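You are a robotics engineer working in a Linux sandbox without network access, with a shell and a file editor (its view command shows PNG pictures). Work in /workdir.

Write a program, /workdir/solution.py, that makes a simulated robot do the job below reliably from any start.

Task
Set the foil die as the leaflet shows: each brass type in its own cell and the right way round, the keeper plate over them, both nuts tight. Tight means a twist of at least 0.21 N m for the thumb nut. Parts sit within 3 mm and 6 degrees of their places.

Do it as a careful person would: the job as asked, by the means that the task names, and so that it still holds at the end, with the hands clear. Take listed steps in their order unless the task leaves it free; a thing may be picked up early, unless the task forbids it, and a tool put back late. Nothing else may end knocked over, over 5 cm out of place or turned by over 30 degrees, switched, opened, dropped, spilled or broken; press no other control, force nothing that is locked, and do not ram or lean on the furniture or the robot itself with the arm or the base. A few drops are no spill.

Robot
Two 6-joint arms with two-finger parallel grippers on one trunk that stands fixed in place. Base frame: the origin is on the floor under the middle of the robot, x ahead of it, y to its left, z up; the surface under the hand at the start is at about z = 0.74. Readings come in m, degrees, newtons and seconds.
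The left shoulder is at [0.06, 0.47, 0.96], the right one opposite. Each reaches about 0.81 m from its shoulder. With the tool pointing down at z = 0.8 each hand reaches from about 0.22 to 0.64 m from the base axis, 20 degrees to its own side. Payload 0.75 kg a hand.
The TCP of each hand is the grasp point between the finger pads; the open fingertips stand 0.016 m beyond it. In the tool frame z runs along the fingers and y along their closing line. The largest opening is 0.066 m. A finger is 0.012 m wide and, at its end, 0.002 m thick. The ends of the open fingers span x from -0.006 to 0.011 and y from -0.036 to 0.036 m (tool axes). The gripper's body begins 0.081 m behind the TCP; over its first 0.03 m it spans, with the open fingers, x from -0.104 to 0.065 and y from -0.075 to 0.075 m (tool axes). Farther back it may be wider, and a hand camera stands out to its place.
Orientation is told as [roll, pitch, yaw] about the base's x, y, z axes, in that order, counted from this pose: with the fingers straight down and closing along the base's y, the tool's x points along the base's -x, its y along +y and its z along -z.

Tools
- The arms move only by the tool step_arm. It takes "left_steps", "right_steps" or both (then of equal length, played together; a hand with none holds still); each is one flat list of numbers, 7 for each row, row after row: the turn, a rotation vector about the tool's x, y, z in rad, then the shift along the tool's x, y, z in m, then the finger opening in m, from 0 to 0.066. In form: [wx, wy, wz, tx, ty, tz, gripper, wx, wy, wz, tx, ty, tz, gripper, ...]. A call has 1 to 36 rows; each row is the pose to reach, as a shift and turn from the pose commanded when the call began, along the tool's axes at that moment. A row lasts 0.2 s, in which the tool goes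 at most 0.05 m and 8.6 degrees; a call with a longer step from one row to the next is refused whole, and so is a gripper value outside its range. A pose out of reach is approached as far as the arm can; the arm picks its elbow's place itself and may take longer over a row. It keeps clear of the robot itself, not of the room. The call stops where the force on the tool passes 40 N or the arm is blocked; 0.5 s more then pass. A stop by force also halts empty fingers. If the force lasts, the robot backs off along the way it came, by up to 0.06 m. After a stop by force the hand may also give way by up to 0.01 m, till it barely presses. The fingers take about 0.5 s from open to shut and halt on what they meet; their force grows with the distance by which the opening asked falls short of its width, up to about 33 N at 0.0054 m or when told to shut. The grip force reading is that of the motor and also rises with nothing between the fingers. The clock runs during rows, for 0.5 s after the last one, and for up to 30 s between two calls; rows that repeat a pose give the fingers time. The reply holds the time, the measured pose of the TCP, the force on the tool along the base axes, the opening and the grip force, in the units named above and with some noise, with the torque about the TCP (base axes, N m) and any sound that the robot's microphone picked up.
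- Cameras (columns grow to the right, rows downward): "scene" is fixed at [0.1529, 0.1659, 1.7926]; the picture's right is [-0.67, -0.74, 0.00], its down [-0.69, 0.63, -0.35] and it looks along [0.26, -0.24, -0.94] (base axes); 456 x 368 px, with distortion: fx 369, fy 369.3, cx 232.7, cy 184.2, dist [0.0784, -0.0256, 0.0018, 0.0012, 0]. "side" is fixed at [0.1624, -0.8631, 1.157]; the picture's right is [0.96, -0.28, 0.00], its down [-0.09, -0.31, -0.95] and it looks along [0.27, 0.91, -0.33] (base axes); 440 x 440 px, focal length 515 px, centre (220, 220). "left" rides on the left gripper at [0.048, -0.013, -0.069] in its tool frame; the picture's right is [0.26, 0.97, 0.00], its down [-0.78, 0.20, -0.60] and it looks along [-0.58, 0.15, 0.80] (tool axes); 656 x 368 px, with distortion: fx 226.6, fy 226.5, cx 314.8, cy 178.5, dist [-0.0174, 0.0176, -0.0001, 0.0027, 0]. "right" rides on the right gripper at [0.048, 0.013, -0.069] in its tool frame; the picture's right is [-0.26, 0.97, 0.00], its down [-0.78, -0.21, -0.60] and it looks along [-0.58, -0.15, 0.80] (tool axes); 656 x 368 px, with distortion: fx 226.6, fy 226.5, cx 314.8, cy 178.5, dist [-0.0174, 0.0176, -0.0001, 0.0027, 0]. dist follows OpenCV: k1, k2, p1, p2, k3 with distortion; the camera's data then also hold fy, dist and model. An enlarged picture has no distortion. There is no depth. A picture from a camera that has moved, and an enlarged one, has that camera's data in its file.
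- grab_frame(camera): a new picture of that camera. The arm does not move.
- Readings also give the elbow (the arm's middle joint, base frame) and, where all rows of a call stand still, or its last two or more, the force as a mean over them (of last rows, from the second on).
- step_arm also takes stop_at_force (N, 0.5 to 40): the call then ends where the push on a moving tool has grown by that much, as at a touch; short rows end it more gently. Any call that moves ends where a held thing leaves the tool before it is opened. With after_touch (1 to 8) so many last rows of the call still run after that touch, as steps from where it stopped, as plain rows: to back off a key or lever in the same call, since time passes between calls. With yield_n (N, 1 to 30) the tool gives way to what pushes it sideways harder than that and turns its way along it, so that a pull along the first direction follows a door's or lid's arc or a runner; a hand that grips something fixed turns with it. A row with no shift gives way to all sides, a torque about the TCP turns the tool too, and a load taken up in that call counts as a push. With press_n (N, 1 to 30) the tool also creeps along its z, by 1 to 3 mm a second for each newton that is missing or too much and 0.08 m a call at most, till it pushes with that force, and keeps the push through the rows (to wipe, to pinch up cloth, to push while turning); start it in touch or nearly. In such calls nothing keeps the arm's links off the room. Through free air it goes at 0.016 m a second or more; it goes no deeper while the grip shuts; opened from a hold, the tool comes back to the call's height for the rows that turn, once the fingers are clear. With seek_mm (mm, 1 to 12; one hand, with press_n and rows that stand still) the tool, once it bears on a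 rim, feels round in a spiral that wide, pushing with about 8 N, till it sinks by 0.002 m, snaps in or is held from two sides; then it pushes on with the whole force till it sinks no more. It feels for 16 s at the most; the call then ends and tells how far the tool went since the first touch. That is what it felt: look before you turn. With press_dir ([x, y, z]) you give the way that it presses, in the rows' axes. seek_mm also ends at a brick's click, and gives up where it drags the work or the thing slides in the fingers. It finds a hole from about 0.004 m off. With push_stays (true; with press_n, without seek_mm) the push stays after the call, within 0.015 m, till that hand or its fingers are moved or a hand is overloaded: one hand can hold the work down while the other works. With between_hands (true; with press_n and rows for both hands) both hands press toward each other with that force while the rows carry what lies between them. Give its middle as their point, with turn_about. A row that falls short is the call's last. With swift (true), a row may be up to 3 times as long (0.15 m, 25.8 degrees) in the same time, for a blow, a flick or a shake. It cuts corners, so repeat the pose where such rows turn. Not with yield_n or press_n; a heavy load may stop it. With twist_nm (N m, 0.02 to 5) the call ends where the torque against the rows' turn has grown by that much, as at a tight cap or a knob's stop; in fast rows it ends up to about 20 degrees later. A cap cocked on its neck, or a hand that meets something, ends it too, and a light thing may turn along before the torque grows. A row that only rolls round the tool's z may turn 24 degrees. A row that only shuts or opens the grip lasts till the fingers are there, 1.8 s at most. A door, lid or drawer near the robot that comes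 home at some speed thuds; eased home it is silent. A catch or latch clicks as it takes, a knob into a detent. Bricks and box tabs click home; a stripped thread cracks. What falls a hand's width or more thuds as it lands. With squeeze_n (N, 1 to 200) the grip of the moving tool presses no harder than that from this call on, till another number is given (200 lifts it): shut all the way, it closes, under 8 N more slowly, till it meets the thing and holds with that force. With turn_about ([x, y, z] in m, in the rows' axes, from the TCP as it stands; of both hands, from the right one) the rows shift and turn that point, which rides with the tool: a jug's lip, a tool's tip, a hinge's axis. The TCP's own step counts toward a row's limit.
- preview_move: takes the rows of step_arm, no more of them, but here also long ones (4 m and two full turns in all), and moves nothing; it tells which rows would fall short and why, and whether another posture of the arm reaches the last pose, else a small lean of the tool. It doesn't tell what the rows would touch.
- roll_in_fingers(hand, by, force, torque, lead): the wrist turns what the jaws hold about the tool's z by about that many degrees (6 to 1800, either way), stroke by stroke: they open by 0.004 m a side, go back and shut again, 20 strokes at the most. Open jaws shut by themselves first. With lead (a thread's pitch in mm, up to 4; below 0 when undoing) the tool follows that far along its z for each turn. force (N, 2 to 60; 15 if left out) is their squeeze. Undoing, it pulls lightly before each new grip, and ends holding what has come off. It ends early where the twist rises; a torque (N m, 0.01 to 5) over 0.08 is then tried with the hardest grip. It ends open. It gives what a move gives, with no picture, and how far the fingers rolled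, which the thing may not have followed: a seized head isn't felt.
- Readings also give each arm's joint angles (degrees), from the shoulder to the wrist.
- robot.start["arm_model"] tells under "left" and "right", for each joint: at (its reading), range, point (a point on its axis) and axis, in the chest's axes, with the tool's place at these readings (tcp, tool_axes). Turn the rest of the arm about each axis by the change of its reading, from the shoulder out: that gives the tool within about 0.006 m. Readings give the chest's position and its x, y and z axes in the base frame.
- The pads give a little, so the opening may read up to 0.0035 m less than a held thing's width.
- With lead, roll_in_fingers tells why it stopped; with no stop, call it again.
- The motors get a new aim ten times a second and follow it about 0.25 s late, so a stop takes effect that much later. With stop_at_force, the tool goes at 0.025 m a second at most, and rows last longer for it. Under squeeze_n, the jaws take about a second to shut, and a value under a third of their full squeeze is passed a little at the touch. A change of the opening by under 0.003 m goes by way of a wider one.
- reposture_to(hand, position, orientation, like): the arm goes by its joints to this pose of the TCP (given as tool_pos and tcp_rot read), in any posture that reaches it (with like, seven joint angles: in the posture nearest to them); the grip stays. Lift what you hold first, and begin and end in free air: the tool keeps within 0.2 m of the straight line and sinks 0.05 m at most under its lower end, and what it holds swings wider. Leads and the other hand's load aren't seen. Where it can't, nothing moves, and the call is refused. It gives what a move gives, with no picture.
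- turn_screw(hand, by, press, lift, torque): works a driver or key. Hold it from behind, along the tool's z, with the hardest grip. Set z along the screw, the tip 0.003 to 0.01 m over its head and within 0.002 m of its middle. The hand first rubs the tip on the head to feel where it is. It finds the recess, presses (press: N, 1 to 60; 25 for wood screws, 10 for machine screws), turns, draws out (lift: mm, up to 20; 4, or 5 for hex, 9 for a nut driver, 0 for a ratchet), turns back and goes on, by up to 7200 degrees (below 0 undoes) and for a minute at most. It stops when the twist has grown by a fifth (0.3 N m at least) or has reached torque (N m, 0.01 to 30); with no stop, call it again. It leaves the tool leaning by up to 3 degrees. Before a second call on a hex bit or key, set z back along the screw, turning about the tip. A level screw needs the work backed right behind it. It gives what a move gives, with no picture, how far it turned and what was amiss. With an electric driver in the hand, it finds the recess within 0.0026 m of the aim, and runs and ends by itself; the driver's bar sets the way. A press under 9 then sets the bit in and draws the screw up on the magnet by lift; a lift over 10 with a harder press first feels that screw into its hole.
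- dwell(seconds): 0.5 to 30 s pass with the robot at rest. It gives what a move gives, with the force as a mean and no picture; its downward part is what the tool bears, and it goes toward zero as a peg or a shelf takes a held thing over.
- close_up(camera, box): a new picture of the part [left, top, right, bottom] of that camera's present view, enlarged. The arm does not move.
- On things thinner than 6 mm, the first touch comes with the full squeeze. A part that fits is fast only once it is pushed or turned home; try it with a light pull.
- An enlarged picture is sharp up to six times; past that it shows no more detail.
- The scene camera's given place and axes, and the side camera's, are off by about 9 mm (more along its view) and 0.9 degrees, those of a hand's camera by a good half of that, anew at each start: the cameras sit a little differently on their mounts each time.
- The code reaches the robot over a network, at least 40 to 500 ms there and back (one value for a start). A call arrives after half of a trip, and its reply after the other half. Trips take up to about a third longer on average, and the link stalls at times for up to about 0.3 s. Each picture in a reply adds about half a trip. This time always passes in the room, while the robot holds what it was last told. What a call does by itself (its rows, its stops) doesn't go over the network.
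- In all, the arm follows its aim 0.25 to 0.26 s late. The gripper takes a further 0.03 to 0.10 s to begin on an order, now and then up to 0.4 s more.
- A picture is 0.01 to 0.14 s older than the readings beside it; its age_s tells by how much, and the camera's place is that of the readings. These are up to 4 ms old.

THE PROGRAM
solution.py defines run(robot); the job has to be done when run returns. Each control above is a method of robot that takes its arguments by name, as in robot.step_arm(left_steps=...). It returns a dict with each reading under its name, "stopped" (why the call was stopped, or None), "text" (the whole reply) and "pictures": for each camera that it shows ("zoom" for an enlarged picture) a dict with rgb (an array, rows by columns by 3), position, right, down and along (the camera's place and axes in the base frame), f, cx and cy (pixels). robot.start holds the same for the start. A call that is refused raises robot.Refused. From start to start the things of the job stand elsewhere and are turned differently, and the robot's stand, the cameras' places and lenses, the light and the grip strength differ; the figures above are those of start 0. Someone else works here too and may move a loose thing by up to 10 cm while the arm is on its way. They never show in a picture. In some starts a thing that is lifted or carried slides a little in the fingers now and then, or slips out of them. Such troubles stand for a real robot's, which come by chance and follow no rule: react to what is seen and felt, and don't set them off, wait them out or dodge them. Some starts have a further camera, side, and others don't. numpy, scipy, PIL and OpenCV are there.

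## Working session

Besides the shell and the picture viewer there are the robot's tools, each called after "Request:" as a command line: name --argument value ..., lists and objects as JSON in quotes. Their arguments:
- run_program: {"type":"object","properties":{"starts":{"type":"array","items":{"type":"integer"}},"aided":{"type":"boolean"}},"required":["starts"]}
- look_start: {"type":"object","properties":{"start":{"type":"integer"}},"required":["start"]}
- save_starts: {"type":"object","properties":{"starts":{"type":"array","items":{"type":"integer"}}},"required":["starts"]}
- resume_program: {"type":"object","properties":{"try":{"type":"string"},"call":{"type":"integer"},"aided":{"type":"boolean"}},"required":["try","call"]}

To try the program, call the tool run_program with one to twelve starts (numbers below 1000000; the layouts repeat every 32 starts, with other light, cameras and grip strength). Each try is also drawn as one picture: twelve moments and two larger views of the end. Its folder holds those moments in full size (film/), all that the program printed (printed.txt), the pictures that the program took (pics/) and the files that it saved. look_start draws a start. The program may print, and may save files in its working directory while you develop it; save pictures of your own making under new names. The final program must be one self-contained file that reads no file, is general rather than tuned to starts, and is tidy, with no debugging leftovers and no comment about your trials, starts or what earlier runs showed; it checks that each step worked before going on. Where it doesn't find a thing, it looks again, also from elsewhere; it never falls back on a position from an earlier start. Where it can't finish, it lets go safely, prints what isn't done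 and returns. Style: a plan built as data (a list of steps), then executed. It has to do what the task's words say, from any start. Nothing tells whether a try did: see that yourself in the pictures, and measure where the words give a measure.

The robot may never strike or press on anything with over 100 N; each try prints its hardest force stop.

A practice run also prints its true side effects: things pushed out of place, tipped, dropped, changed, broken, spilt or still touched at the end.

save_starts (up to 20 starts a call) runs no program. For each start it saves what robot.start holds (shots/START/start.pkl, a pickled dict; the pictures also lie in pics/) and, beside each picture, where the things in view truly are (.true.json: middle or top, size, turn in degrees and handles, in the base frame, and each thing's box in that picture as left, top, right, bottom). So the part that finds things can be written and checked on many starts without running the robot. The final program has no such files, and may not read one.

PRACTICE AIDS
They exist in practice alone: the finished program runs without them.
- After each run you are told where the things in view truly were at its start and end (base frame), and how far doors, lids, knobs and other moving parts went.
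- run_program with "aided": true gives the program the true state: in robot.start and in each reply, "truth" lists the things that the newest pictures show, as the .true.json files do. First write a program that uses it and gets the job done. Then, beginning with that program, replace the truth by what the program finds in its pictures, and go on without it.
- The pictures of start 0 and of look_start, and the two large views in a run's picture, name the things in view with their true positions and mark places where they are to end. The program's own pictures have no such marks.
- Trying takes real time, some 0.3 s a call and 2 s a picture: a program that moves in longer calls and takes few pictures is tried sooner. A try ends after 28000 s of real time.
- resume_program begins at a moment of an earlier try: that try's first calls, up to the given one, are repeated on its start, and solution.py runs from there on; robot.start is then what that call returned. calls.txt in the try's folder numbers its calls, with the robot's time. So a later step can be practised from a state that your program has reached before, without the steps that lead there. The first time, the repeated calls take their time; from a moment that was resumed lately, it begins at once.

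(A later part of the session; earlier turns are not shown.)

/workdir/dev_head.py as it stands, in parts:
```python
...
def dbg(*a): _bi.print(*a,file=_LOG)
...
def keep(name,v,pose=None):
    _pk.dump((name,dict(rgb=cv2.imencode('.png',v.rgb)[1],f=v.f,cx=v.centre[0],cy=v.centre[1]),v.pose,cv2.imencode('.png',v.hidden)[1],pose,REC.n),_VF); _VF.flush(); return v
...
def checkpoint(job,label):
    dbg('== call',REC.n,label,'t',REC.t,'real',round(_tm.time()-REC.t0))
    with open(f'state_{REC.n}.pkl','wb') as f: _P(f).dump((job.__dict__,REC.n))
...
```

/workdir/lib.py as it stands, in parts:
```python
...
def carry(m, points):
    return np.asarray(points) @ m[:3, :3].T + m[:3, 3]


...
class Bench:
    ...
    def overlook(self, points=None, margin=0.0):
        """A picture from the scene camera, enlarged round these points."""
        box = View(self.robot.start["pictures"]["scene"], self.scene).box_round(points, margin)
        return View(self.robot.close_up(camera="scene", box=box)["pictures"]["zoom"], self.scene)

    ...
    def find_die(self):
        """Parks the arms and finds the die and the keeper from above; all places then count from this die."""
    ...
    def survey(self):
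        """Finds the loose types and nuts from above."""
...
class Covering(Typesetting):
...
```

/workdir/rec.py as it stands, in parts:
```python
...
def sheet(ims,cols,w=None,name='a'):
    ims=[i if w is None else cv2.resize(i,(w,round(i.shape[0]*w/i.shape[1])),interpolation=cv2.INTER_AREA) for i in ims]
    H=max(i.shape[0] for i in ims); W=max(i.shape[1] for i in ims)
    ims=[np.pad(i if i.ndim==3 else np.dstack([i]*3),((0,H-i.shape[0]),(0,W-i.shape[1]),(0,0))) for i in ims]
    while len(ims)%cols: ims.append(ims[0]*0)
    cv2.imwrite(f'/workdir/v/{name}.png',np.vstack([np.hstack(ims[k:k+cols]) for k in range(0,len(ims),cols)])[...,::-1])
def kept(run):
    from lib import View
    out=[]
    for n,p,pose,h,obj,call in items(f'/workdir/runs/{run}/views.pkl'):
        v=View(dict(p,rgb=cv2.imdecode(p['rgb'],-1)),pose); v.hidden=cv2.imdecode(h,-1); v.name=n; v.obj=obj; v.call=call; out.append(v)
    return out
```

```bash
cd /workdir && cat src/70_types.py src/80_keeper.py; echo ------; cat build.py dev_head.py dev_tail.py; echo -----; cat e4.py; echo ----; cat e5.py; echo ----; cat rec.py tr.py
```

```text
# ---------------------------------------------------------------- gripping, and setting the types

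Grip = collections.namedtuple("Grip", "hold width lean cost")


def type_grips():
    """Ways to hold a type: by the ends or by the sides of its body, with the hand slanting more or less."""
    return [Grip(shift(z=0.014) @ leaning(heading * DEG, lean * DEG) @ inv(TIP), 0.022 if heading % 180 else 0.016,
                 lean * DEG, 0.3 * (heading % 180 == 0) + 0.2 * (lean < 0) + 0.5 * (abs(lean - 10) / 40) ** 2)
            for heading in (90, -90, 0, 180) for lean in (-28, -14, 0, 12, 22, 29, 35, 42, 50)]


def nut_grips():
    return [Grip(shift(z=0.0105) @ leaning(heading * DEG, lean * DEG) @ inv(TIP), 2 * NUT_RADIUS, lean * DEG,
                 0.5 * (lean / 40) ** 2) for heading in range(0, 360, 30) for lean in (0, 10, 20, 30, 40, 50)]


FINGER_ROOM = 0.014


class Handling(Bench):
    """Picking up, putting down and passing on."""

    def grip_cost(self, arm, grip, pose, obstacles):
        """How awkward it is for an arm to hold a part at this pose; infinite where it cannot."""
        tool = pose @ grip.hold
        q = arm.joints(tool)
        if q is None or arm.joints(shift(z=HOVER) @ tool) is None:
            return np.inf
        hand = carry(tool, hand_points(grip.width + FINGER_ROOM))
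        gap = min(obstacles.gap(hand), obstacles.gap(hand + 0.015 * UP))
        if gap < 0.002:
            return np.inf
        return 0.002 * max(0, 40 - q[2] / DEG) ** 2 + 50 * max(0, 0.008 - gap) + 0.1 * q[3] ** 2 + 0.02 * q[5] ** 2

    def free_spots(self, part):
        """Open places on the mat for putting a part down: one that both arms reach, and one near each."""
        obstacles = Obstacles(self.fixed[1:] + [(other.pose, other.boxes) for other in self.lying(part)])
        grid = np.array([(x, y, TABLE + 0.005) for x in np.arange(0.26, 0.47, 0.02) for y in np.arange(-0.4, 0.41, 0.02)])
        crowding = np.array([6 * max(0, 0.06 - obstacles.gap(point[None])) for point in grid])
        return [grid[np.argmin(norm(grid[:, :2] - wish, axis=1) + crowding), :2]
                for wish in ((0.3, 0), (0.33, 0.18), (0.33, -0.18))]

    def route(self, part, grips, final_cost, rests):
        """The first move of the cheapest way to a part's place: arm, grip, and where to put it down (None: there)."""
        options = list(itertools.product(self.arms, grips))
        obstacles = self.obstacles(part)

        def costs(pose):
            return np.array([grip.cost / 2 + self.grip_cost(arm, grip, pose, obstacles) for arm, grip in options])

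        first, last = costs(part.pose), np.array([final_cost(*option) for option in options])
        if (first + last).min() < 1.5:
            return *options[np.argmin(first + last)], None
        stops = [flat(*spot, TABLE) @ rest for spot in self.free_spots(part) for rest in rests]
        at_stops = np.array([costs(stop) for stop in stops])
        onward = 1.5 + (at_stops + last).min(1)
        onward = np.minimum(onward, 1.5 + ((at_stops[:, None] + at_stops).min(2) + onward).min(1))
        total = np.vstack([first + at_stops + onward[:, None], first + last])
        if np.isinf(total.min()):
            raise Trouble(f"no hand can bring the {part.name} to its place")
        stop, option = np.unravel_index(total.argmin(), total.shape)
        return *options[option], (stops + [None])[stop]

    def refind(self, arm, part):
        """Measures a part's pose from the hand above it."""
        for room in (0.012, 0.04):
            view = self.look_at(arm, part, room)
            if part in self.nuts:
                score, fit = read_nut(view, part.pose, room)
            else:
                score, _, fit = read_type(view, part.pose, room, (part.name,))
            dbg('refind', part.name, round(score, 2), fit.count, round(fit.share, 2), mmdeg(inv(part.pose) @ fit.pose))
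            if score > 0.8:
                flipped = part.name in EITHER_WAY_ROUND and fit.pose[:3, 0] @ part.pose[:3, 0] < 0
                part.pose = fit.pose @ turn(2, np.pi * flipped)
                return
        part.pose = None
        raise Trouble(f"the {part.name} is not where it was")

    def check_grip(self, arm, width):
        if abs(arm.reading("opening") - (width - 0.0015)) > 0.003:
            raise Trouble(f"the {self.load.name} is not in the {arm.side} hand")

    def pick_up(self, arm, part, grip):
        arm.opening = grip.width + FINGER_ROOM
        self.travel(arm, arm.joints(shift(z=HOVER) @ part.pose @ grip.hold))
        self.refind(arm, part)
        if np.isinf(self.grip_cost(arm, grip, part.pose, self.obstacles(part))):
            raise Trouble(f"the {part.name} needs another grip")
        pose = part.pose @ grip.hold
        arm.glide(shift(z=0.025) @ pose, pose, step=0.006)
        arm.settle(pose, 0.0015, 2)
        dbg('at grip', mmdeg(inv(part.pose) @ arm.tool() @ inv(grip.hold)))
        arm.set_opening(0)
        dbg('gripped', arm.reading("opening"), arm.reading("grip_force"))
        self.load, self.hold = part, inv(part.pose) @ arm.tool()
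        self.check_grip(arm, grip.width)
        arm.glide(shift(z=HOVER) @ arm.tool(), step=0.008, hold=2)
        self.check_grip(arm, grip.width)

    def load_pose(self, arm):
        return arm.tool() @ inv(self.hold)

    def measure_hold(self, arm):
        """Measures how the part sits in the fingers."""
        part = self.load
        part.pose = self.load_pose(arm)
        view = self.look_at(arm, part, 0.004)
        score, _, fit = read_type(view, part.pose, 0.005, (part.name,), (0,), spread(2, 2, 3, 2))
        dbg('hold', part.name, round(score, 2), fit.count, round(fit.share, 2), mmdeg(inv(part.pose) @ fit.pose), arm.reading("opening"))
        keep('hold ' + part.name, view, fit.pose)
        if fit.share > 0.4:
            self.hold = inv(fit.pose) @ arm.tool()

    def let_go(self, arm, width):
        """Opens the fingers and draws the hand up."""
        self.load.pose = self.load_pose(arm)
        arm.set_opening(width + 0.008)
        self.load = None
        arm.glide(shift(z=0.015) @ arm.tool(), shift(z=0.04) @ arm.tool(), step=0.007, hold=2)

    def put_down(self, arm, grip, pose):
        self.travel(arm, arm.joints(shift(z=HOVER) @ pose @ self.hold, 0))
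        self.measure_hold(arm)
        arm.glide(shift(z=0.006) @ pose @ self.hold, step=0.008, hold=0)
        arm.glide(shift(z=-0.002) @ pose @ self.hold, step=0.003, free=False)
        dbg('put', mmdeg(inv(pose) @ self.load_pose(arm)))
        part = self.load
        self.let_go(arm, grip.width)
        part.pose = flat(*part.pose[:2, 3], TABLE, yaw_of(part.pose))


class Typesetting(Handling):
    def seat(self, cell):
        return self.die @ shift(*CELLS[cell], -CELL_DEPTH)

    def entry(self, arm, aside, height, slant):
        """A type's pose over its seat, slanting so that its corner toward the robot and the arm's side is lowest."""
        sign = SIGN[arm.side]
        return (shift(-aside, sign * aside, CELL_DEPTH + height) @ turn(0, -sign * slant * 7 * DEG)
                @ turn(1, -slant * 4 * DEG))

    def setting_cost(self, arm, grip, cell, obstacles):
        """Types go in held by their ends, with the hand's camera on the arm's own side."""
        sign, side = SIGN[arm.side], grip.hold[1, 0]
        if not 0 <= grip.lean < 36 * DEG or abs(side) < 0.5 or (side * sign < 0 and SETTING[cell] not in EITHER_WAY_ROUND):
            return np.inf
        neighbour = carry(self.seat(cell), (0, sign * CELL_PITCH, 0))
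        crowded = any(part.done and norm(part.pose[:3, 3] - neighbour) < 0.005 for part in self.types)
        pose = self.seat(cell) @ shift(z=0.003) @ turn(2, np.pi * (side * sign < 0))
        return (grip.cost / 2 + self.grip_cost(arm, grip, pose, obstacles)
                + crowded * (max(0, grip.lean / DEG - 12) / 8) ** 2)

    def measure_die(self, arm):
        """The die's pose as this arm sees it from where it is now."""
        view = arm.look(carry(self.die, DIE_CORNERS), 0)
        for part in self.lying(self.keeper) + [self.load] * bool(self.load):
            view.hide(carry(part.pose, part.points))
        fit = Fit([view], self.die, die_model(), spread(1, 1, 0.25, 0.25), (6, 4, 3, 2))
        dbg('die', fit.count, round(fit.share, 2), mmdeg(inv(self.die) @ fit.pose))
        keep('die', view, fit.pose)
        return fit.pose if fit.share > 0.4 else self.die

    def insert(self, arm, grip, cell):
        """Dips the type's lowest corner into the cell, slides it to the walls, and rights it as it sinks."""
        part = self.load
        if (self.hold[1, 0] * SIGN[arm.side]) < 0:
            self.hold = turn(2, np.pi) @ self.hold
        self.travel(arm, arm.joints(self.seat(cell) @ self.entry(arm, 0, 0.034, 1) @ self.hold, 0))
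        self.measure_hold(arm)
        seat = self.measure_die(arm) @ inv(self.die) @ self.seat(cell)

        def tool(aside, height, slant):
            return seat @ self.entry(arm, aside * MM, height * MM, slant) @ self.hold

        arm.glide(tool(-1.2, 22, 1), tool(-1.2, 5, 1), step=0.005, hold=3)
        dbg('entry', mmdeg(inv(seat) @ self.load_pose(arm)))
        arm.settle(tool(-1.2, 5, 1), 0.0013)
        dbg('entry', mmdeg(inv(seat) @ self.load_pose(arm)))
        arm.glide(tool(-1.2, -1.5, 1), step=0.002, free=False)
        dbg('down ', mmdeg(inv(seat) @ self.load_pose(arm)), arm.reading("contact_force"))
        arm.glide(tool(1.6, -4, 1), step=0.001, free=False)
        dbg('slide', mmdeg(inv(seat) @ self.load_pose(arm)), arm.reading("contact_force"))
        arm.glide(tool(0.6, -7, 0.4), tool(0, -9, 0), step=0.002, free=False)
        dbg('home ', mmdeg(inv(seat) @ self.load_pose(arm)), arm.reading("contact_force"))
        if (inv(seat) @ self.load_pose(arm))[2, 3] > 0.005:
            arm.glide(tool(0, 30, 0), step=0.005)
            return False
        self.let_go(arm, grip.width)
        part.pose = seat
        view = self.look_at(arm, part, 0.006)
        score, _, fit = read_type(view, seat, 0.005, (part.name,), (0,), spread(2, 3, 3, 2))
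        dbg('seated', part.name, round(score, 2), fit.count, round(fit.share, 2), mmdeg(inv(seat) @ fit.pose))
        keep('seated ' + part.name, view, fit.pose)
        part.pose, part.done = self.seat(cell), True
        return True

    def set_type(self, cell):
        if not any(part.name == SETTING[cell] and not part.done and part.pose is not None for part in self.types):
            self.survey()
        part = next(part for part in self.types if part.name == SETTING[cell] and not part.done and part.pose is not None)
        for _ in range(5):
            obstacles = Obstacles(self.fixed)
            arm, grip, stop = self.route(part, type_grips(), lambda a, g: self.setting_cost(a, g, cell, obstacles),
                                         [turn(2, yaw * DEG) for yaw in range(0, 360, 20)])
            dbg('MOVE', part.name, arm.side, 'lean', round(grip.lean / DEG), grip.width, part.pose[:2, 3], None if stop is None else (stop[:2, 3], round(yaw_of(stop) / DEG)))
            self.pick_up(arm, part, grip)
            if stop is not None:
                self.put_down(arm, grip, stop)
            else:
                for _ in range(3):
                    if self.insert(arm, grip, cell):
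                        return
                raise Trouble("does not go in")

    def set_types(self, cells):
        """Sets a group from the robot's middle line outward, so that the hand has room on its own side."""
        for cell in sorted(cells, key=lambda cell: abs(self.seat(cell)[1, 3])):
            checkpoint(self, ('set_type', cell))
            self.set_type(cell)


# ---------------------------------------------------------------- the keeper

def keeper_grips():
    """Ways to hold the keeper by the ends of its handle."""
    return [Grip(shift(z=0.005) @ leaning(0, lean * DEG) @ inv(TIP), 0.032, lean * DEG, lean / 40)
            for lean in (18, 24, 30, 36, 42)]


class Covering(Typesetting):
    def measure_keeper(self, arm, doubt):
        """The keeper's fit in a picture from a hand."""
        view = self.look_at(arm, self.keeper, 0)
        fit = Fit([view], self.keeper.pose, keeper_model, doubt, (12, 8, 5, 3, 2))
        dbg('keeper', fit.count, round(fit.share, 2), mmdeg(inv(self.keeper.pose) @ fit.pose), np.sqrt(np.diag(inv(fit.weight))) * np.repeat([1000, 1 / DEG], 3))
        keep('keeper', view, fit.pose)
        return fit

    def draw_keeper(self, arm):
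        """Hooks the shut fingers into the short window's corner and slides the keeper toward the arm."""
        sign = SIGN[arm.side]

        def tool(x, y, z, lean):
            tip = carry(self.keeper.pose, (x, y * sign, z))
            return frame(pos=tip) @ leaning(arm.heading(tip), lean) @ inv(TIP)

        lean = next(lean for lean in np.arange(0, 46, 3) * DEG if arm.joints(tool(-0.029, 0.034, 0.04, lean), 2) is not None)
        dbg('draw lean', lean / DEG)
        arm.opening = 0.04
        self.travel(arm, arm.joints(tool(-0.029, 0.034, 0.05, lean), 0))
        self.keeper.pose = self.measure_keeper(arm, spread(4, 2, 0.5, 2)).pose
        arm.opening = 0
        arm.glide(tool(-0.028, 0.033, 0.02, lean), tool(-0.028, 0.033, -0.006, lean), step=0.004)
        dbg('hooked', mmdeg(inv(self.keeper.pose) @ arm.tool() @ TIP), arm.reading("contact_force"))
        arm.glide(tool(-0.058, 0.066, -0.006, lean), step=0.003, free=False)
        dbg('drawn', mmdeg(inv(self.keeper.pose) @ arm.tool() @ TIP), arm.reading("contact_force"))
        arm.glide(tool(-0.054, 0.062, 0.0, lean), tool(-0.054, 0.062, 0.05, lean), step=0.006, hold=2)
        arm.set_opening(0.046)
        self.keeper.pose = self.keeper.pose @ shift(-0.024, 0.024 * sign)
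        self.keeper.pose = self.measure_keeper(arm, spread(4, 2, 0.5, 2)).pose


------
import glob,sys
src=''.join(open(f).read() for f in sorted(glob.glob('/workdir/src/[0-9]*.py')))
open('/workdir/lib.py','w').write(src)
if len(sys.argv)>1:
    open('/workdir/solution.py','w').write(src+open('/workdir/dev_head.py').read()+open(sys.argv[1]).read()+open('/workdir/dev_tail.py').read())

import pickle as _pk, time as _tm, traceback as _tb, builtins as _bi
_LOG=open('log.txt','w',buffering=1)
def dbg(*a): _bi.print(*a,file=_LOG)
def mmdeg(m): return (to_twist(m)*np.repeat([1000,1/DEG],3)).round(1)
_VF=open('views.pkl','wb'); _NF=open('notes.pkl','wb')
def keep(name,v,pose=None):
    _pk.dump((name,dict(rgb=cv2.imencode('.png',v.rgb)[1],f=v.f,cx=v.centre[0],cy=v.centre[1]),v.pose,cv2.imencode('.png',v.hidden)[1],pose,REC.n),_VF); _VF.flush(); return v
def note(*a): _pk.dump((REC.n,)+a,_NF); _NF.flush()
class _P(_pk.Pickler):
    def persistent_id(s,o):
        if o is REC: return 'robot'
        if isinstance(o,type) and o.__name__ in globals() and globals()[o.__name__] is o: return 'cls:'+o.__name__
class _U(_pk.Unpickler):
    def persistent_load(s,p): return REC if p=='robot' else globals()[p[4:]]
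def checkpoint(job,label):
    dbg('== call',REC.n,label,'t',REC.t,'real',round(_tm.time()-REC.t0))
    with open(f'state_{REC.n}.pkl','wb') as f: _P(f).dump((job.__dict__,REC.n))
def restore(cls,run,call,first=None):
    """state of an earlier run; `first` is the whole try that holds robot.start"""
    REC.start=_pk.load(open(f'/workdir/runs/{run}/rec.pkl','rb'))[2] if first is None else _pk.load(open(f'/workdir/runs/{first}/rec.pkl','rb'))[2]
    d,REC.n=_U(open(f'/workdir/runs/{run}/state_{call}.pkl','rb')).load()
    job=cls(REC); arms=job.arms; job.__dict__.update(d)
    for a,b in zip(arms,job.arms):
        for k,v in a.__dict__.items(): b.__dict__.setdefault(k,v)
    return job
np.set_printoptions(precision=2,suppress=True,linewidth=220)
class _Rec:
    def __init__(s,r): s._r=r; s.start=r.start; s.Refused=r.Refused; s.n=0; s.t=0; s.t0=_tm.time(); s.f=open('rec.pkl','wb'); _pk.dump(('start',{},r.start),s.f)
    def __getattr__(s,n):
        def call(**k):
            r=getattr(s._r,n)(**k); s.n+=1; s.t=r.get('time',s.t)
            q=dict(r); q['pictures']={c:dict(p,rgb=None) for c,p in r.get('pictures',{}).items()}
            _pk.dump((n,k,q),s.f); s.f.flush()
            if r.get('stopped'): dbg('  #%d STOPPED'%s.n,n,r['stopped'])
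            for l in r['text'].split('\n'):
                if 'reach' in l or 'sound' in l.lower() or 'heard' in l or 'microph' in l: dbg('  #%d'%s.n,l)
            return r
        return call

_run=run
def run(robot):
    global REC
    REC=_Rec(robot); t=_tm.time()
    try: _run(REC)
    except Exception: dbg(_tb.format_exc()); _bi.print(_tb.format_exc()[-300:])
    dbg('real time',round(_tm.time()-t),'calls',REC.n)
-----
def run(robot):
    job=Typesetting(robot)
    job.find_die(); job.survey()
    job.calibrate('left'); job.calibrate('right')
    job.set_types([4,5,6,7]); job.set_types([0,1,2,3]); job.set_types([8,9,10,11,12])
    checkpoint(job,'end')
----
def side_look(name,points,margin):
    p=REC.start['pictures']['side']; pose=camera_pose(p)
    keep(name,View(REC.close_up(camera='side',box=View(p,pose).box_round(points,margin))['pictures']['zoom'],pose))
def run(robot):
    job=restore(Covering,'013_start0',339)
    job.set_type(12)
    checkpoint(job,'keeper')
    arm=job.arms[1]
    def costs():
        ob=job.obstacles(job.keeper)
        return [job.grip_cost(arm,g,job.keeper.pose,ob) for g in keeper_grips()]
    dbg(costs())
    job.draw_keeper(arm)
    dbg(costs())
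    checkpoint(job,'drawn')
    grip=keeper_grips()[int(np.argmin(costs()))]
    part=job.keeper
    job.travel(arm, arm.joints(shift(z=.04) @ part.pose @ grip.hold))
    part.pose=job.measure_keeper(arm, spread(4, 2, 0.5, 2)).pose
    pose = part.pose @ grip.hold
    arm.glide(shift(z=0.02) @ pose, pose, step=0.005)
    arm.settle(pose, 0.001, 2)
    dbg('at grip', mmdeg(inv(part.pose) @ arm.tool() @ inv(grip.hold)))
    arm.set_opening(0)
    dbg('gripped', arm.reading("opening"), arm.reading("grip_force"))
    job.load, job.hold = part, inv(part.pose) @ arm.tool()
    side_look('grip',part.pose[:3,3],.03)
    P=arm.tool()
    for z in (.03,.05,.04,.05,.04):
        G=shift(z=z)@P; arm.lag_samples+=1e3; lag=arm.lag.copy()
        arm.glide(G,step=.004); arm.lag=lag
        dbg('lift',mmdeg(inv(part.pose)@job.load_pose(arm)),(arm.q-arm.joints(G,0))/DEG,arm.reading('contact_force'),arm.reading('opening'))
    arm.weight=1; dbg('sag per N',arm.sag(arm.q)/DEG); arm.weight=0
    part.pose=job.load_pose(arm)
    job.measure_keeper(arm, spread(3, 3, 3, 2))
    side_look('lifted',part.pose[:3,3],.1)
----
import pickle,cv2,numpy as np
np.set_printoptions(precision=2,suppress=True,linewidth=220)
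def items(path):
    f=open(path,'rb'); out=[]
    while True:
        try: out.append(pickle.load(f))
        except EOFError: return out
def rec(run): return items(f'/workdir/runs/{run}/rec.pkl')
def sheet(ims,cols,w=None,name='a'):
    ims=[i if w is None else cv2.resize(i,(w,round(i.shape[0]*w/i.shape[1])),interpolation=cv2.INTER_AREA) for i in ims]
    H=max(i.shape[0] for i in ims); W=max(i.shape[1] for i in ims)
    ims=[np.pad(i if i.ndim==3 else np.dstack([i]*3),((0,H-i.shape[0]),(0,W-i.shape[1]),(0,0))) for i in ims]
    while len(ims)%cols: ims.append(ims[0]*0)
    cv2.imwrite(f'/workdir/v/{name}.png',np.vstack([np.hstack(ims[k:k+cols]) for k in range(0,len(ims),cols)])[...,::-1])
def kept(run):
    from lib import View
    out=[]
    for n,p,pose,h,obj,call in items(f'/workdir/runs/{run}/views.pkl'):
        v=View(dict(p,rgb=cv2.imdecode(p['rgb'],-1)),pose); v.hidden=cv2.imdecode(h,-1); v.name=n; v.obj=obj; v.call=call; out.append(v)
    return out
import json,glob,pickle,sys
def truth(s):
    T={}
    for f in glob.glob(f'/workdir/shots/{s}/pics/*.true.json'):
        for t in json.load(open(f))['things']:
            T[(t['name'],tuple(t['centre']))]=t
    return list(T.values())
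if __name__=='__main__':
  for s in range(32):
    T=truth(s)
    d=pickle.load(open(f'shots/{s}/start.pkl','rb'))
    print(s,len(T),list(d['pictures']),d['chest position'],d['left_tool_pos'],d['right_tool_pos'])
    print('   ',' '.join(f"{t['name'].replace('letter ','').replace(' type','')[:3]}({t['centre'][0]:.2f},{t['centre'][1]:.2f},{t['yaw']:.0f})" for t in sorted(T,key=lambda t:t['name'])))
```

View /workdir/start0/pics/000_scene.png

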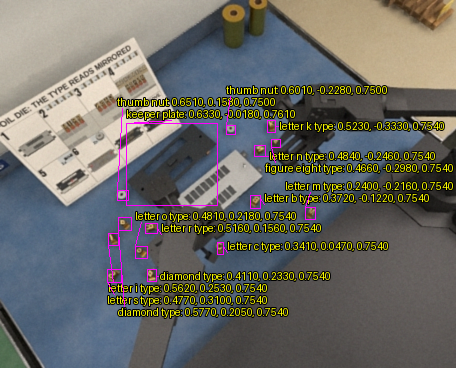

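```bash
cd /workdir && tail -32 runs/014_start0/log.txt; ls runs/014_start0 runs/014_start0/pics | head -60; ls shots/3 shots/3/pics; python3 -c "
import json
d=json.load(open('shots/3/pics/'+sorted(__import__('os').listdir('shots/3/pics'))[0])); print(d)
"; head -c 1500 shots/3/pics/*scene.true.json
```

```text
MOVE diamond right lean 12 0.022 [ 0.3 -0. ] None
refind diamond 0.99 144 0.81 [  -0.4   -1.8    0.1    0.2   -0.2 -179.8]
at grip [ 0.7  0.3 -0.1  0.3 -0.2  0.2]
gripped 0.0211 33.1
hold diamond 0.75 95 0.66 [-0.2  0.6  0.6  0.2  0.1  0. ] 0.0211
die 76 0.86 [-0.3  0.   0.4  0.  -0.1 -0. ]
entry [-0.8  0.6 11.9  7.  -3.8  0.1]
entry [ 1.3  2.5 12.7  7.1 -4.1 -0.3]
down  [ 1.1  1.4  6.8  7.2 -4.  -0.4] [1.8, 1.6, 7.4]
slide [-0.2  0.5  6.1  7.3 -4.4 -0.2] [10.2, 9.9, -5.5]
home  [-0.4  1.  -0.1  0.1 -0.1  0.2] [-10.2, -9.3, 2.8]
seated diamond 0.99 84 0.47 [-0.6  0.4 -0.2 -0.5  0.  -0.2]
== call 372 keeper t 1013.8 real 59
[inf, inf, inf, inf, inf]
draw lean 27.0
keeper 167 0.68 [ 1.4 -0.8 -0.4 -0.   0.1  0.2] [0.15 0.26 0.17 0.13 0.14 0.1 ]
hooked [-28.7 -33.   -7.7 -45.  147.3  10.4] [15.1, 11.1, -3.0]
drawn [-57.6 -63.9  -1.7 -43.8 147.1  10.5] [15.4, 12.5, -4.0]
keeper 170 0.68 [ 2.   3.  -0.2  0.  -0.1 -0.2] [0.17 0.24 0.2  0.13 0.15 0.11]
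[inf, inf, inf, inf, np.float64(0.07439740405749144)]
== call 379 drawn t 1032.9 real 72
keeper 140 0.7 [-0.3 -0.6  0.2  0.1 -0.   0.2] [0.33 1.1  0.2  0.24 0.24 0.43]
at grip [-0.6  0.6 -0.   0.2  0.2 -0. ]
gripped 0.0315 33.1
lift [-2.5 -2.9 20.6 -0.5  0.9 -0.5] [-0.03  0.72 -0.02  0.22  0.47  0.21] [-9.3, -10.4, -2.6] 0.0315
lift [-2.2 -0.6 41.8 -0.2  0.8 -0.3] [ 0.02  0.78 -0.35  0.52  0.4  -0.08] [-10.7, -11.7, -3.2] 0.0315
lift [-2.1 -2.7 32.1 -0.4  0.7 -0.1] [-0.1   0.3   0.61  0.12 -0.1   0.09] [7.3, 7.5, -4.3] 0.0315
lift [-3.1  0.1 41.9 -0.1  0.9 -0.3] [ 0.1   0.72 -0.3   0.62  0.47 -0.02] [11.5, 13.1, -4.9] 0.0315
lift [-1.5 -0.9 36.8 -0.2  0.4 -0. ] [-0.02  0.04  0.34  0.19  0.01 -0.07] [-11.9, -12.8, -1.9] 0.0315
sag per N [ 0.   -0.2  -0.11 -0.49 -0.11  0.  ]
keeper 152 0.77 [ 0.8  1.   0.9  0.  -0.5 -0.1] [0.23 0.44 0.12 0.07 0.14 0.13]
real time 90 calls 391
runs/014_start0:
calls.txt
film
film.png
log.txt
notes.pkl
pics
printed.txt
rec.pkl
solution.py
state_372.pkl
state_379.pkl
views.pkl

runs/014_start0/pics:
390_zoom.json
390_zoom.png
393_zoom.json
393_zoom.png
399_zoom.json
399_zoom.png
407_zoom.json
407_zoom.png
414_zoom.json
414_zoom.png
415_zoom.json
415_zoom.png
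425_zoom.json
425_zoom.png
427_zoom.json
427_zoom.png
432_zoom.json
432_zoom.png
434_zoom.json
434_zoom.png
437_zoom.json
437_zoom.png
443_zoom.json
443_zoom.png
444_zoom.json
444_zoom.png
shots/3:
pics
start.pkl

shots/3/pics:
000_left.json
000_left.png
000_left.true.json
000_right.json
000_right.png
000_right.true.json
000_scene.json
000_scene.png
000_scene.true.json
000_side.json
000_side.png
000_side.true.json
{'position': [0.2799, 0.1207, 1.0635], 'right': [-0.2556, 0.9667, 0.013], 'down': [0.78, 0.1983, 0.5935], 'along': [0.5711, 0.1618, -0.8047], 'f': 226.6, 'cx': 314.8, 'cy': 178.5, 'fy': 226.5, 'dist': [-0.0174, 0.0176, -0.0001, 0.0027, 0], 'model': 'radial', 'age_s': 0.112}
{"time_s": 0.0, "things": [{"name": "letter b type", "centre": [0.384, -0.086, 0.754], "size": [0.016, 0.03, 0.027], "yaw": -172.0, "tilt": 0, "foot_top_z": [0.74, 0.767], "box": [260, 190, 272, 204]}, {"name": "letter r type", "centre": [0.445, 0.233, 0.754], "size": [0.016, 0.03, 0.027], "yaw": -124.0, "tilt": 0, "foot_top_z": [0.74, 0.767], "box": [153, 265, 162, 279]}, {"name": "letter i type", "centre": [0.666, 0.309, 0.754], "size": [0.016, 0.03, 0.027], "yaw": -119.0, "tilt": 0, "foot_top_z": [0.74, 0.767], "box": [68, 225, 79, 239]}, {"name": "letter m type", "centre": [0.44, -0.21, 0.754], "size": [0.016, 0.03, 0.027], "yaw": -78.0, "tilt": 0, "foot_top_z": [0.74, 0.767], "box": [275, 142, 288, 155]}, {"name": "letter c type", "centre": [0.293, 0.054, 0.754], "size": [0.016, 0.03, 0.027], "yaw": 120.0, "tilt": 0, "foot_top_z": [0.74, 0.767], "box": [248, 257, 261, 267]}, {"name": "letter a type", "centre": [0.608, -0.345, 0.754], "size": [0.016, 0.03, 0.027], "yaw": 20.0, "tilt": 0, "foot_top_z": [0.74, 0.767], "box": [265, 68, 275, 82]}, {"name": "letter s type", "centre": [0.506,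 0.369, 0.754], "size": [0.016, 0.03, 0.027], "yaw": 9.0, "tilt": 0, "foot_top_z": [0.74, 0.767], "box": [91, 289, 106, 304]}, {"name": "letter k type", "centre": [0.356, -0.229, 0.754], "size": [0.016, 0.03, 0.027], "yaw": 0.0, "tilt": 0, "foot_top_z": [0.74, 0.767], "box": [305, 158, 317, 172]}, {"name": "diamond type", "centre": [0.574, 0.336, 0.754], "size": [0.016, 0.03, 0.027], "yaw":
```

```bash
cd /workdir && cat > e6.py <<'EOF'
def run(robot):
    job=Covering(robot)
    job.find_die(); job.survey()
    checkpoint(job,'surveyed')
    dbg('missing',[p.name for p in job.types+job.nuts if p.pose is None])
    print('missing',[p.name for p in job.types+job.nuts if p.pose is None])
    leaf=job.fixed[-1][0]
    keep('leaf',job.overlook(carry(leaf,[(0,-.2,0),(0,.2,.25),(0,-.2,.25),(0,.2,0)]),0))
    keep('leaf4',job.overlook(carry(leaf,(0,-.12,.15)),0.02))
EOF
python3 build.py e6.py
```

```text
(no output)
```

Request:
run_program --starts '[2,3,5,7,11,13]'

```text
start 2: the program ran to its end; ended at 9 s after 18 calls; force stops 0; side effects: none; picture: runs/015_start2/film.png
truly, at the start (base frame, m): letter b type middle [0.38, -0.229, 0.754], turned -57.0 degrees; letter r type middle [0.38, 0.232, 0.754], turned -120.0 degrees; letter i type middle [0.452, 0.359, 0.754], turned 164.0 degrees; letter m type middle [0.6, -0.312, 0.754], turned 162.0 degrees; letter c type middle [0.382, 0.181, 0.754], turned 49.0 degrees; letter a type middle [0.583, -0.368, 0.754], turned 156.0 degrees; letter s type middle [0.478, 0.31, 0.754], turned -62.0 degrees; letter k type middle [0.377, -0.162, 0.754], turned -112.0 degrees; diamond type middle [0.487, 0.213, 0.754], turned -57.0 degrees; letter n type middle [0.57, -0.188, 0.754], turned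 67.0 degrees; letter o type middle [0.433, 0.195, 0.754], turned -92.0 degrees; figure eight type middle [0.501, -0.249, 0.754], turned 98.0 degrees; diamond type middle [0.536, 0.223, 0.754], turned 132.0 degrees; keeper plate middle [0.641, 0.03, 0.761], turned -84.0 degrees; thumb nut middle [0.567, 0.297, 0.75], turned -164.0 degrees; thumb nut middle [0.651, -0.15, 0.75], turned -123.0 degrees
truly, at the end (base frame, m): letter b type middle [0.38, -0.229, 0.754], turned -57.0 degrees; letter r type middle [0.38, 0.232, 0.754], turned -120.0 degrees; letter i type middle [0.452, 0.359, 0.754], turned 164.0 degrees; letter m type middle [0.6, -0.312, 0.754], turned 162.0 degrees; letter c type middle [0.382, 0.181, 0.754], turned 49.0 degrees; letter a type middle [0.583, -0.368, 0.754], turned 156.0 degrees; letter s type middle [0.478, 0.31, 0.754], turned -62.0 degrees; letter k type middle [0.377, -0.162, 0.754], turned -112.0 degrees; diamond type middle [0.487, 0.213, 0.754], turned -57.0 degrees; letter n type middle [0.57, -0.188, 0.754], turned 67.0 degrees; letter o type middle [0.433, 0.195, 0.754], turned -92.0 degrees; figure eight type middle [0.501, -0.249, 0.754], turned 98.0 degrees; diamond type middle [0.536, 0.223, 0.754], turned 132.0 degrees; keeper plate middle [0.641, 0.03, 0.761], turned -84.0 degrees; thumb nut middle [0.567, 0.297, 0.75], turned -164.0 degrees; thumb nut middle [0.651, -0.15, 0.75], turned -123.0 degrees
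missing []

start 3: the program ran to its end; ended at 8 s after 7 calls; force stops 0; side effects: none; picture: runs/015_start3/film.png
truly, at the start (base frame, m): letter b type middle [0.384, -0.086, 0.754], turned -172.0 degrees; letter r type middle [0.445, 0.233, 0.754], turned -124.0 degrees; letter i type middle [0.666, 0.309, 0.754], turned -119.0 degrees; letter m type middle [0.44, -0.21, 0.754], turned -78.0 degrees; letter c type middle [0.293, 0.054, 0.754], turned 120.0 degrees; letter a type middle [0.608, -0.345, 0.754], turned 20.0 degrees; letter s type middle [0.506, 0.369, 0.754], turned 9.0 degrees; letter k type middle [0.356, -0.229, 0.754], turned 0.0 degrees; diamond type middle [0.574, 0.336, 0.754], turned 14.0 degrees; letter n type middle [0.55, -0.257, 0.754], turned -68.0 degrees; letter o type middle [0.485, 0.279, 0.754], turned -70.0 degrees; figure eight type middle [0.488, -0.267, 0.754], turned -6.0 degrees; diamond type middle [0.559, 0.253, 0.754], turned -83.0 degrees; keeper plate middle [0.654, 0.042, 0.761], turned -90.0 degrees; thumb nut middle [0.739, 0.226, 0.75], turned 85.0 degrees; thumb nut middle [0.632, -0.128, 0.75], turned 173.0 degrees
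truly, at the end (base frame, m): letter b type middle [0.384, -0.086, 0.754], turned -172.0 degrees; letter r type middle [0.445, 0.233, 0.754], turned -124.0 degrees; letter i type middle [0.666, 0.309, 0.754], turned -119.0 degrees; letter m type middle [0.44, -0.21, 0.754], turned -78.0 degrees; letter c type middle [0.293, 0.054, 0.754], turned 120.0 degrees; letter a type middle [0.608, -0.345, 0.754], turned 20.0 degrees; letter s type middle [0.506, 0.369, 0.754], turned 9.0 degrees; letter k type middle [0.356, -0.229, 0.754], turned 0.0 degrees; diamond type middle [0.574, 0.336, 0.754], turned 14.0 degrees; letter n type middle [0.55, -0.257, 0.754], turned -68.0 degrees; letter o type middle [0.485, 0.279, 0.754], turned -70.0 degrees; figure eight type middle [0.488, -0.267, 0.754], turned -6.0 degrees; diamond type middle [0.559, 0.253, 0.754], turned -83.0 degrees; keeper plate middle [0.654, 0.042, 0.761], turned -90.0 degrees; thumb nut middle [0.739, 0.226, 0.75], turned 85.0 degrees; thumb nut middle [0.632, -0.128, 0.75], turned 173.0 degrees
y", line 1255, in run
    job.find_die(); job.survey()
    ~~~~~~~~~~~~^^
  File "solution.py", line 877, in find_die
    self.find_keeper()
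    ~~~~~~~~~~~~~~~~^^
  File "solution.py", line 889, in find_keeper
    raise Trouble("the keeper is not found")
<run_path>.Trouble: the keeper is not found

start 5: the program ran to its end; ended at 17 s after 33 calls; force stops 0; side effects: none; picture: runs/015_start5/film.png
truly, at the start (base frame, m): letter b type middle [0.505, -0.213, 0.754], turned -40.0 degrees; letter r type middle [0.435, 0.203, 0.754], turned 147.0 degrees; letter i type middle [0.577, 0.254, 0.754], turned -80.0 degrees; letter m type middle [0.383, -0.314, 0.754], turned -60.0 degrees; letter c type middle [0.283, 0.029, 0.754], turned -10.0 degrees; letter a type middle [0.583, -0.266, 0.754], turned 45.0 degrees; letter s type middle [0.483, 0.376, 0.754], turned 87.0 degrees; letter k type middle [0.37, -0.174, 0.754], turned -28.0 degrees; diamond type middle [0.346, 0.314, 0.754], turned 59.0 degrees; letter n type middle [0.445, -0.181, 0.754], turned -86.0 degrees; letter o type middle [0.375, 0.155, 0.754], turned -56.0 degrees; figure eight type middle [0.465, -0.298, 0.754], turned 96.0 degrees; diamond type middle [0.581, 0.187, 0.754], turned -61.0 degrees; keeper plate middle [0.644, -0.03, 0.761], turned -81.0 degrees; thumb nut middle [0.65, 0.15, 0.75], turned 135.0 degrees; thumb nut middle [0.56, -0.32, 0.75], turned -6.0 degrees
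truly, at the end (base frame, m): letter b type middle [0.505, -0.213, 0.754], turned -40.0 degrees; letter r type middle [0.435, 0.203, 0.754], turned 147.0 degrees; letter i type middle [0.577, 0.254, 0.754], turned -80.0 degrees; letter m type middle [0.383, -0.314, 0.754], turned -60.0 degrees; letter c type middle [0.283, 0.029, 0.754], turned -10.0 degrees; letter a type middle [0.583, -0.266, 0.754], turned 45.0 degrees; letter s type middle [0.483, 0.376, 0.754], turned 87.0 degrees; letter k type middle [0.37, -0.174, 0.754], turned -28.0 degrees; diamond type middle [0.346, 0.314, 0.754], turned 59.0 degrees; letter n type middle [0.445, -0.181, 0.754], turned -86.0 degrees; letter o type middle [0.375, 0.155, 0.754], turned -56.0 degrees; figure eight type middle [0.465, -0.298, 0.754], turned 96.0 degrees; diamond type middle [0.581, 0.187, 0.754], turned -61.0 degrees; keeper plate middle [0.644, -0.03, 0.761], turned -81.0 degrees; thumb nut middle [0.65, 0.15, 0.75], turned 135.0 degrees; thumb nut middle [0.56, -0.32, 0.75], turned -6.0 degrees
missing []

start 7: the program ran to its end; ended at 9 s after 23 calls; force stops 0; side effects: none; picture: runs/015_start7/film.png
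truly, at the start (base frame, m): letter b type middle [0.551, -0.323, 0.754], turned 99.0 degrees; letter r type middle [0.492, 0.108, 0.754], turned -111.0 degrees; letter i type middle [0.688, 0.252, 0.754], turned -173.0 degrees; letter m type middle [0.316, -0.348, 0.754], turned 40.0 degrees; letter c type middle [0.39, 0.092, 0.754], turned -52.0 degrees; letter a type middle [0.473, -0.38, 0.754], turned -82.0 degrees; letter s type middle [0.575, 0.294, 0.754], turned 74.0 degrees; letter k type middle [0.441, -0.339, 0.754], turned -73.0 degrees; diamond type middle [0.349, 0.204, 0.754], turned -90.0 degrees; letter n type middle [0.617, -0.299, 0.754], turned -135.0 degrees; letter o type middle [0.559, 0.174, 0.754], turned -62.0 degrees; figure eight type middle [0.617, -0.371, 0.754], turned -63.0 degrees; diamond type middle [0.581, 0.101, 0.754], turned -139.0 degrees; keeper plate middle [0.642, -0.09, 0.761], turned -89.0 degrees; thumb nut middle [0.694, 0.136, 0.75], turned -119.0 degrees; thumb nut middle [0.669, -0.336, 0.75], turned -34.0 degrees
truly, at the end (base frame, m): letter b type middle [0.551, -0.323, 0.754], turned 99.0 degrees; letter r type middle [0.492, 0.108, 0.754], turned -111.0 degrees; letter i type middle [0.688, 0.252, 0.754], turned -173.0 degrees; letter m type middle [0.316, -0.348, 0.754], turned 40.0 degrees; letter c type middle [0.39, 0.092, 0.754], turned -52.0 degrees; letter a type middle [0.473, -0.38, 0.754], turned -82.0 degrees; letter s type middle [0.575, 0.294, 0.754], turned 74.0 degrees; letter k type middle [0.441, -0.339, 0.754], turned -73.0 degrees; diamond type middle [0.349, 0.204, 0.754], turned -90.0 degrees; letter n type middle [0.617, -0.299, 0.754], turned -135.0 degrees; letter o type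 middle [0.559, 0.174, 0.754], turned -62.0 degrees; figure eight type middle [0.617, -0.371, 0.754], turned -63.0 degrees; diamond type middle [0.581, 0.101, 0.754], turned -139.0 degrees; keeper plate middle [0.642, -0.09, 0.761], turned -89.0 degrees; thumb nut middle [0.694, 0.136, 0.75], turned -119.0 degrees; thumb nut middle [0.669, -0.336, 0.75], turned -34.0 degrees
missing []

start 11: the program ran to its end; ended at 12 s after 20 calls; force stops 0; side effects: none; picture: runs/015_start11/film.png
truly, at the start (base frame, m): letter b type middle [0.458, -0.322, 0.754], turned 108.0 degrees; letter r type middle [0.428, 0.216, 0.754], turned 97.0 degrees; letter i type middle [0.608, 0.191, 0.754], turned -77.0 degrees; letter m type middle [0.343, -0.229, 0.754], turned -74.0 degrees; letter c type middle [0.414, 0.137, 0.754], turned -171.0 degrees; letter a type middle [0.654, -0.349, 0.754], turned 52.0 degrees; letter s type middle [0.608, 0.227, 0.754], turned -84.0 degrees; letter k type middle [0.428, -0.254, 0.754], turned -147.0 degrees; diamond type middle [0.369, 0.204, 0.754], turned -39.0 degrees; letter n type middle [0.565, -0.26, 0.754], turned 144.0 degrees; letter o type middle [0.48, 0.202, 0.754], turned -82.0 degrees; figure eight type middle [0.446, -0.382, 0.754], turned 50.0 degrees; diamond type middle [0.547, 0.132, 0.754], turned -4.0 degrees; keeper plate middle [0.635, -0.073, 0.761], turned -92.0 degrees; thumb nut middle [0.67, 0.111, 0.75], turned -73.0 degrees; thumb nut middle [0.583, -0.349, 0.75], turned 72.0 degrees
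truly, at the end (base frame, m): letter b type middle [0.458, -0.322, 0.754], turned 108.0 degrees; letter r type middle [0.428, 0.216, 0.754], turned 97.0 degrees; letter i type middle [0.608, 0.191, 0.754], turned -77.0 degrees; letter m type middle [0.343, -0.229, 0.754], turned -74.0 degrees; letter c type middle [0.414, 0.137, 0.754], turned -171.0 degrees; letter a type middle [0.654, -0.349, 0.754], turned 52.0 degrees; letter s type middle [0.608, 0.227, 0.754], turned -84.0 degrees; letter k type middle [0.428, -0.254, 0.754], turned -147.0 degrees; diamond type middle [0.369, 0.204, 0.754], turned -39.0 degrees; letter n type middle [0.565, -0.26, 0.754], turned 144.0 degrees; letter o type middle [0.48, 0.202, 0.754], turned -82.0 degrees; figure eight type middle [0.446, -0.382, 0.754], turned 50.0 degrees; diamond type middle [0.547, 0.132, 0.754], turned -4.0 degrees; keeper plate middle [0.635, -0.073, 0.761], turned -92.0 degrees; thumb nut middle [0.67, 0.111, 0.75], turned -73.0 degrees; thumb nut middle [0.583, -0.349, 0.75], turned 72.0 degrees
missing []

start 13: the program ran to its end; ended at 16 s after 29 calls; force stops 0; side effects: none; picture: runs/015_start13/film.png
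truly, at the start (base frame, m): letter b type middle [0.478, -0.29, 0.754], turned 140.0 degrees; letter r type middle [0.515, 0.111, 0.754], turned -153.0 degrees; letter i type middle [0.661, 0.256, 0.754], turned -117.0 degrees; letter m type middle [0.252, -0.26, 0.754], turned 167.0 degrees; letter c type middle [0.283, 0.047, 0.754], turned 96.0 degrees; letter a type middle [0.578, -0.351, 0.754], turned -175.0 degrees; letter s type middle [0.374, 0.341, 0.754], turned 68.0 degrees; letter k type middle [0.409, -0.299, 0.754], turned -90.0 degrees; diamond type middle [0.266, 0.13, 0.754], turned 144.0 degrees; letter n type middle [0.537, -0.302, 0.754], turned 14.0 degrees; letter o type middle [0.435, 0.102, 0.754], turned -87.0 degrees; figure eight type middle [0.422, -0.352, 0.754], turned -15.0 degrees; diamond type middle [0.578, 0.148, 0.754], turned -122.0 degrees; keeper plate middle [0.619, -0.063, 0.761], turned -84.0 degrees; thumb nut middle [0.615, 0.194, 0.75], turned -96.0 degrees; thumb nut middle [0.654, -0.268, 0.75], turned 0.0 degrees
truly, at the end (base frame, m): letter b type middle [0.478, -0.29, 0.754], turned 140.0 degrees; letter r type middle [0.515, 0.111, 0.754], turned -153.0 degrees; letter i type middle [0.661, 0.256, 0.754], turned -117.0 degrees; letter m type middle [0.252, -0.26, 0.754], turned 167.0 degrees; letter c type middle [0.283, 0.047, 0.754], turned 96.0 degrees; letter a type middle [0.578, -0.351, 0.754], turned -175.0 degrees; letter s type middle [0.374, 0.341, 0.754], turned 68.0 degrees; letter k type middle [0.409, -0.299, 0.754], turned -90.0 degrees; diamond type middle [0.266, 0.13, 0.754], turned 144.0 degrees; letter n type middle [0.537, -0.302, 0.754], turned 14.0 degrees; letter o type middle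 [0.435, 0.102, 0.754], turned -87.0 degrees; figure eight type middle [0.422, -0.352, 0.754], turned -15.0 degrees; diamond type middle [0.578, 0.148, 0.754], turned -122.0 degrees; keeper plate middle [0.619, -0.063, 0.761], turned -84.0 degrees; thumb nut middle [0.615, 0.194, 0.75], turned -96.0 degrees; thumb nut middle [0.654, -0.268, 0.75], turned 0.0 degrees
missing []
```

```bash
cd /workdir && python3 -c "
from rec import *
ims=[]
for s in (2,5,7,11,13):
    for v in kept(f'015_start{s}'):
        if v.name=='leaf4': ims.append(v.rgb)
print(ims[0].shape)
ims.append(cv2.imread('runs/015_start3/pics/'+sorted(f for f in __import__('os').listdir('runs/015_start3/pics') if f.endswith('png'))[2])[...,::-1])
sheet(ims,3,w=560)
"; ls runs/015_start3/pics
```

```text
(373, 456, 3)
000_left.json
000_left.png
000_right.json
000_right.png
000_scene.json
000_scene.png
000_side.json
000_side.png
004_zoom.json
004_zoom.png
005_zoom.json
005_zoom.png
006_zoom.json
006_zoom.png
007_zoom.json
007_zoom.png
008_zoom.json
008_zoom.png
```

View /workdir/v/a.png

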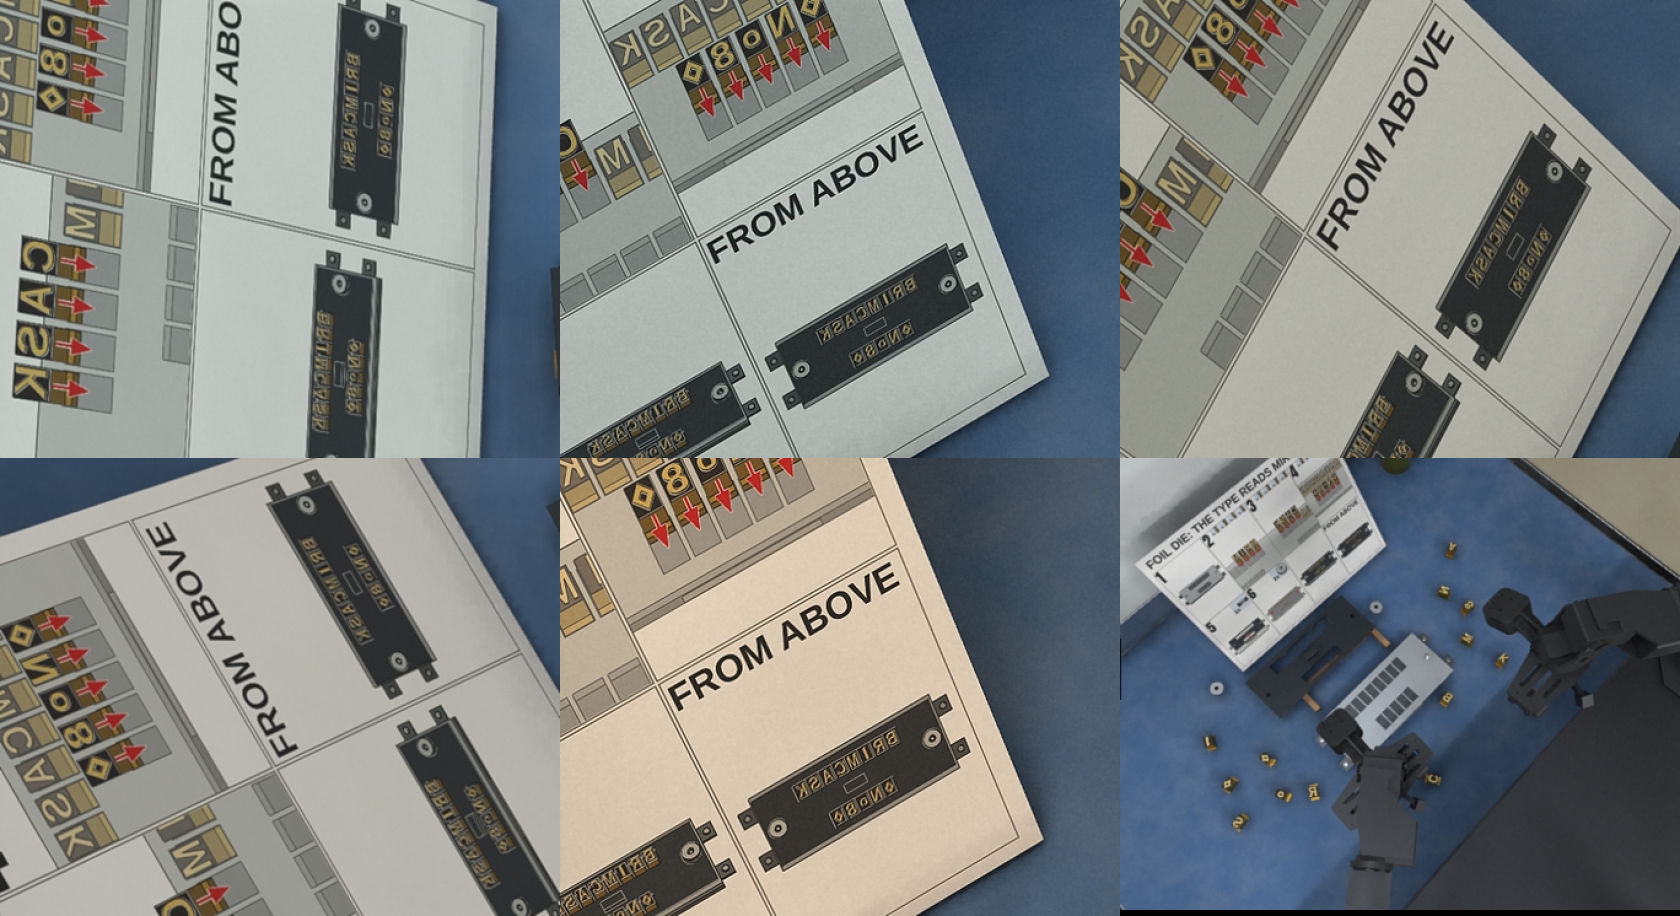

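```bash
cd /workdir && python3 -c "
from rec import *
ims=[cv2.imread(f'runs/015_start3/pics/00{k}_zoom.png')[...,::-1] for k in (4,5,6,7,8)]
sheet(ims,3,w=500)
"
```

```text
(no output)
```

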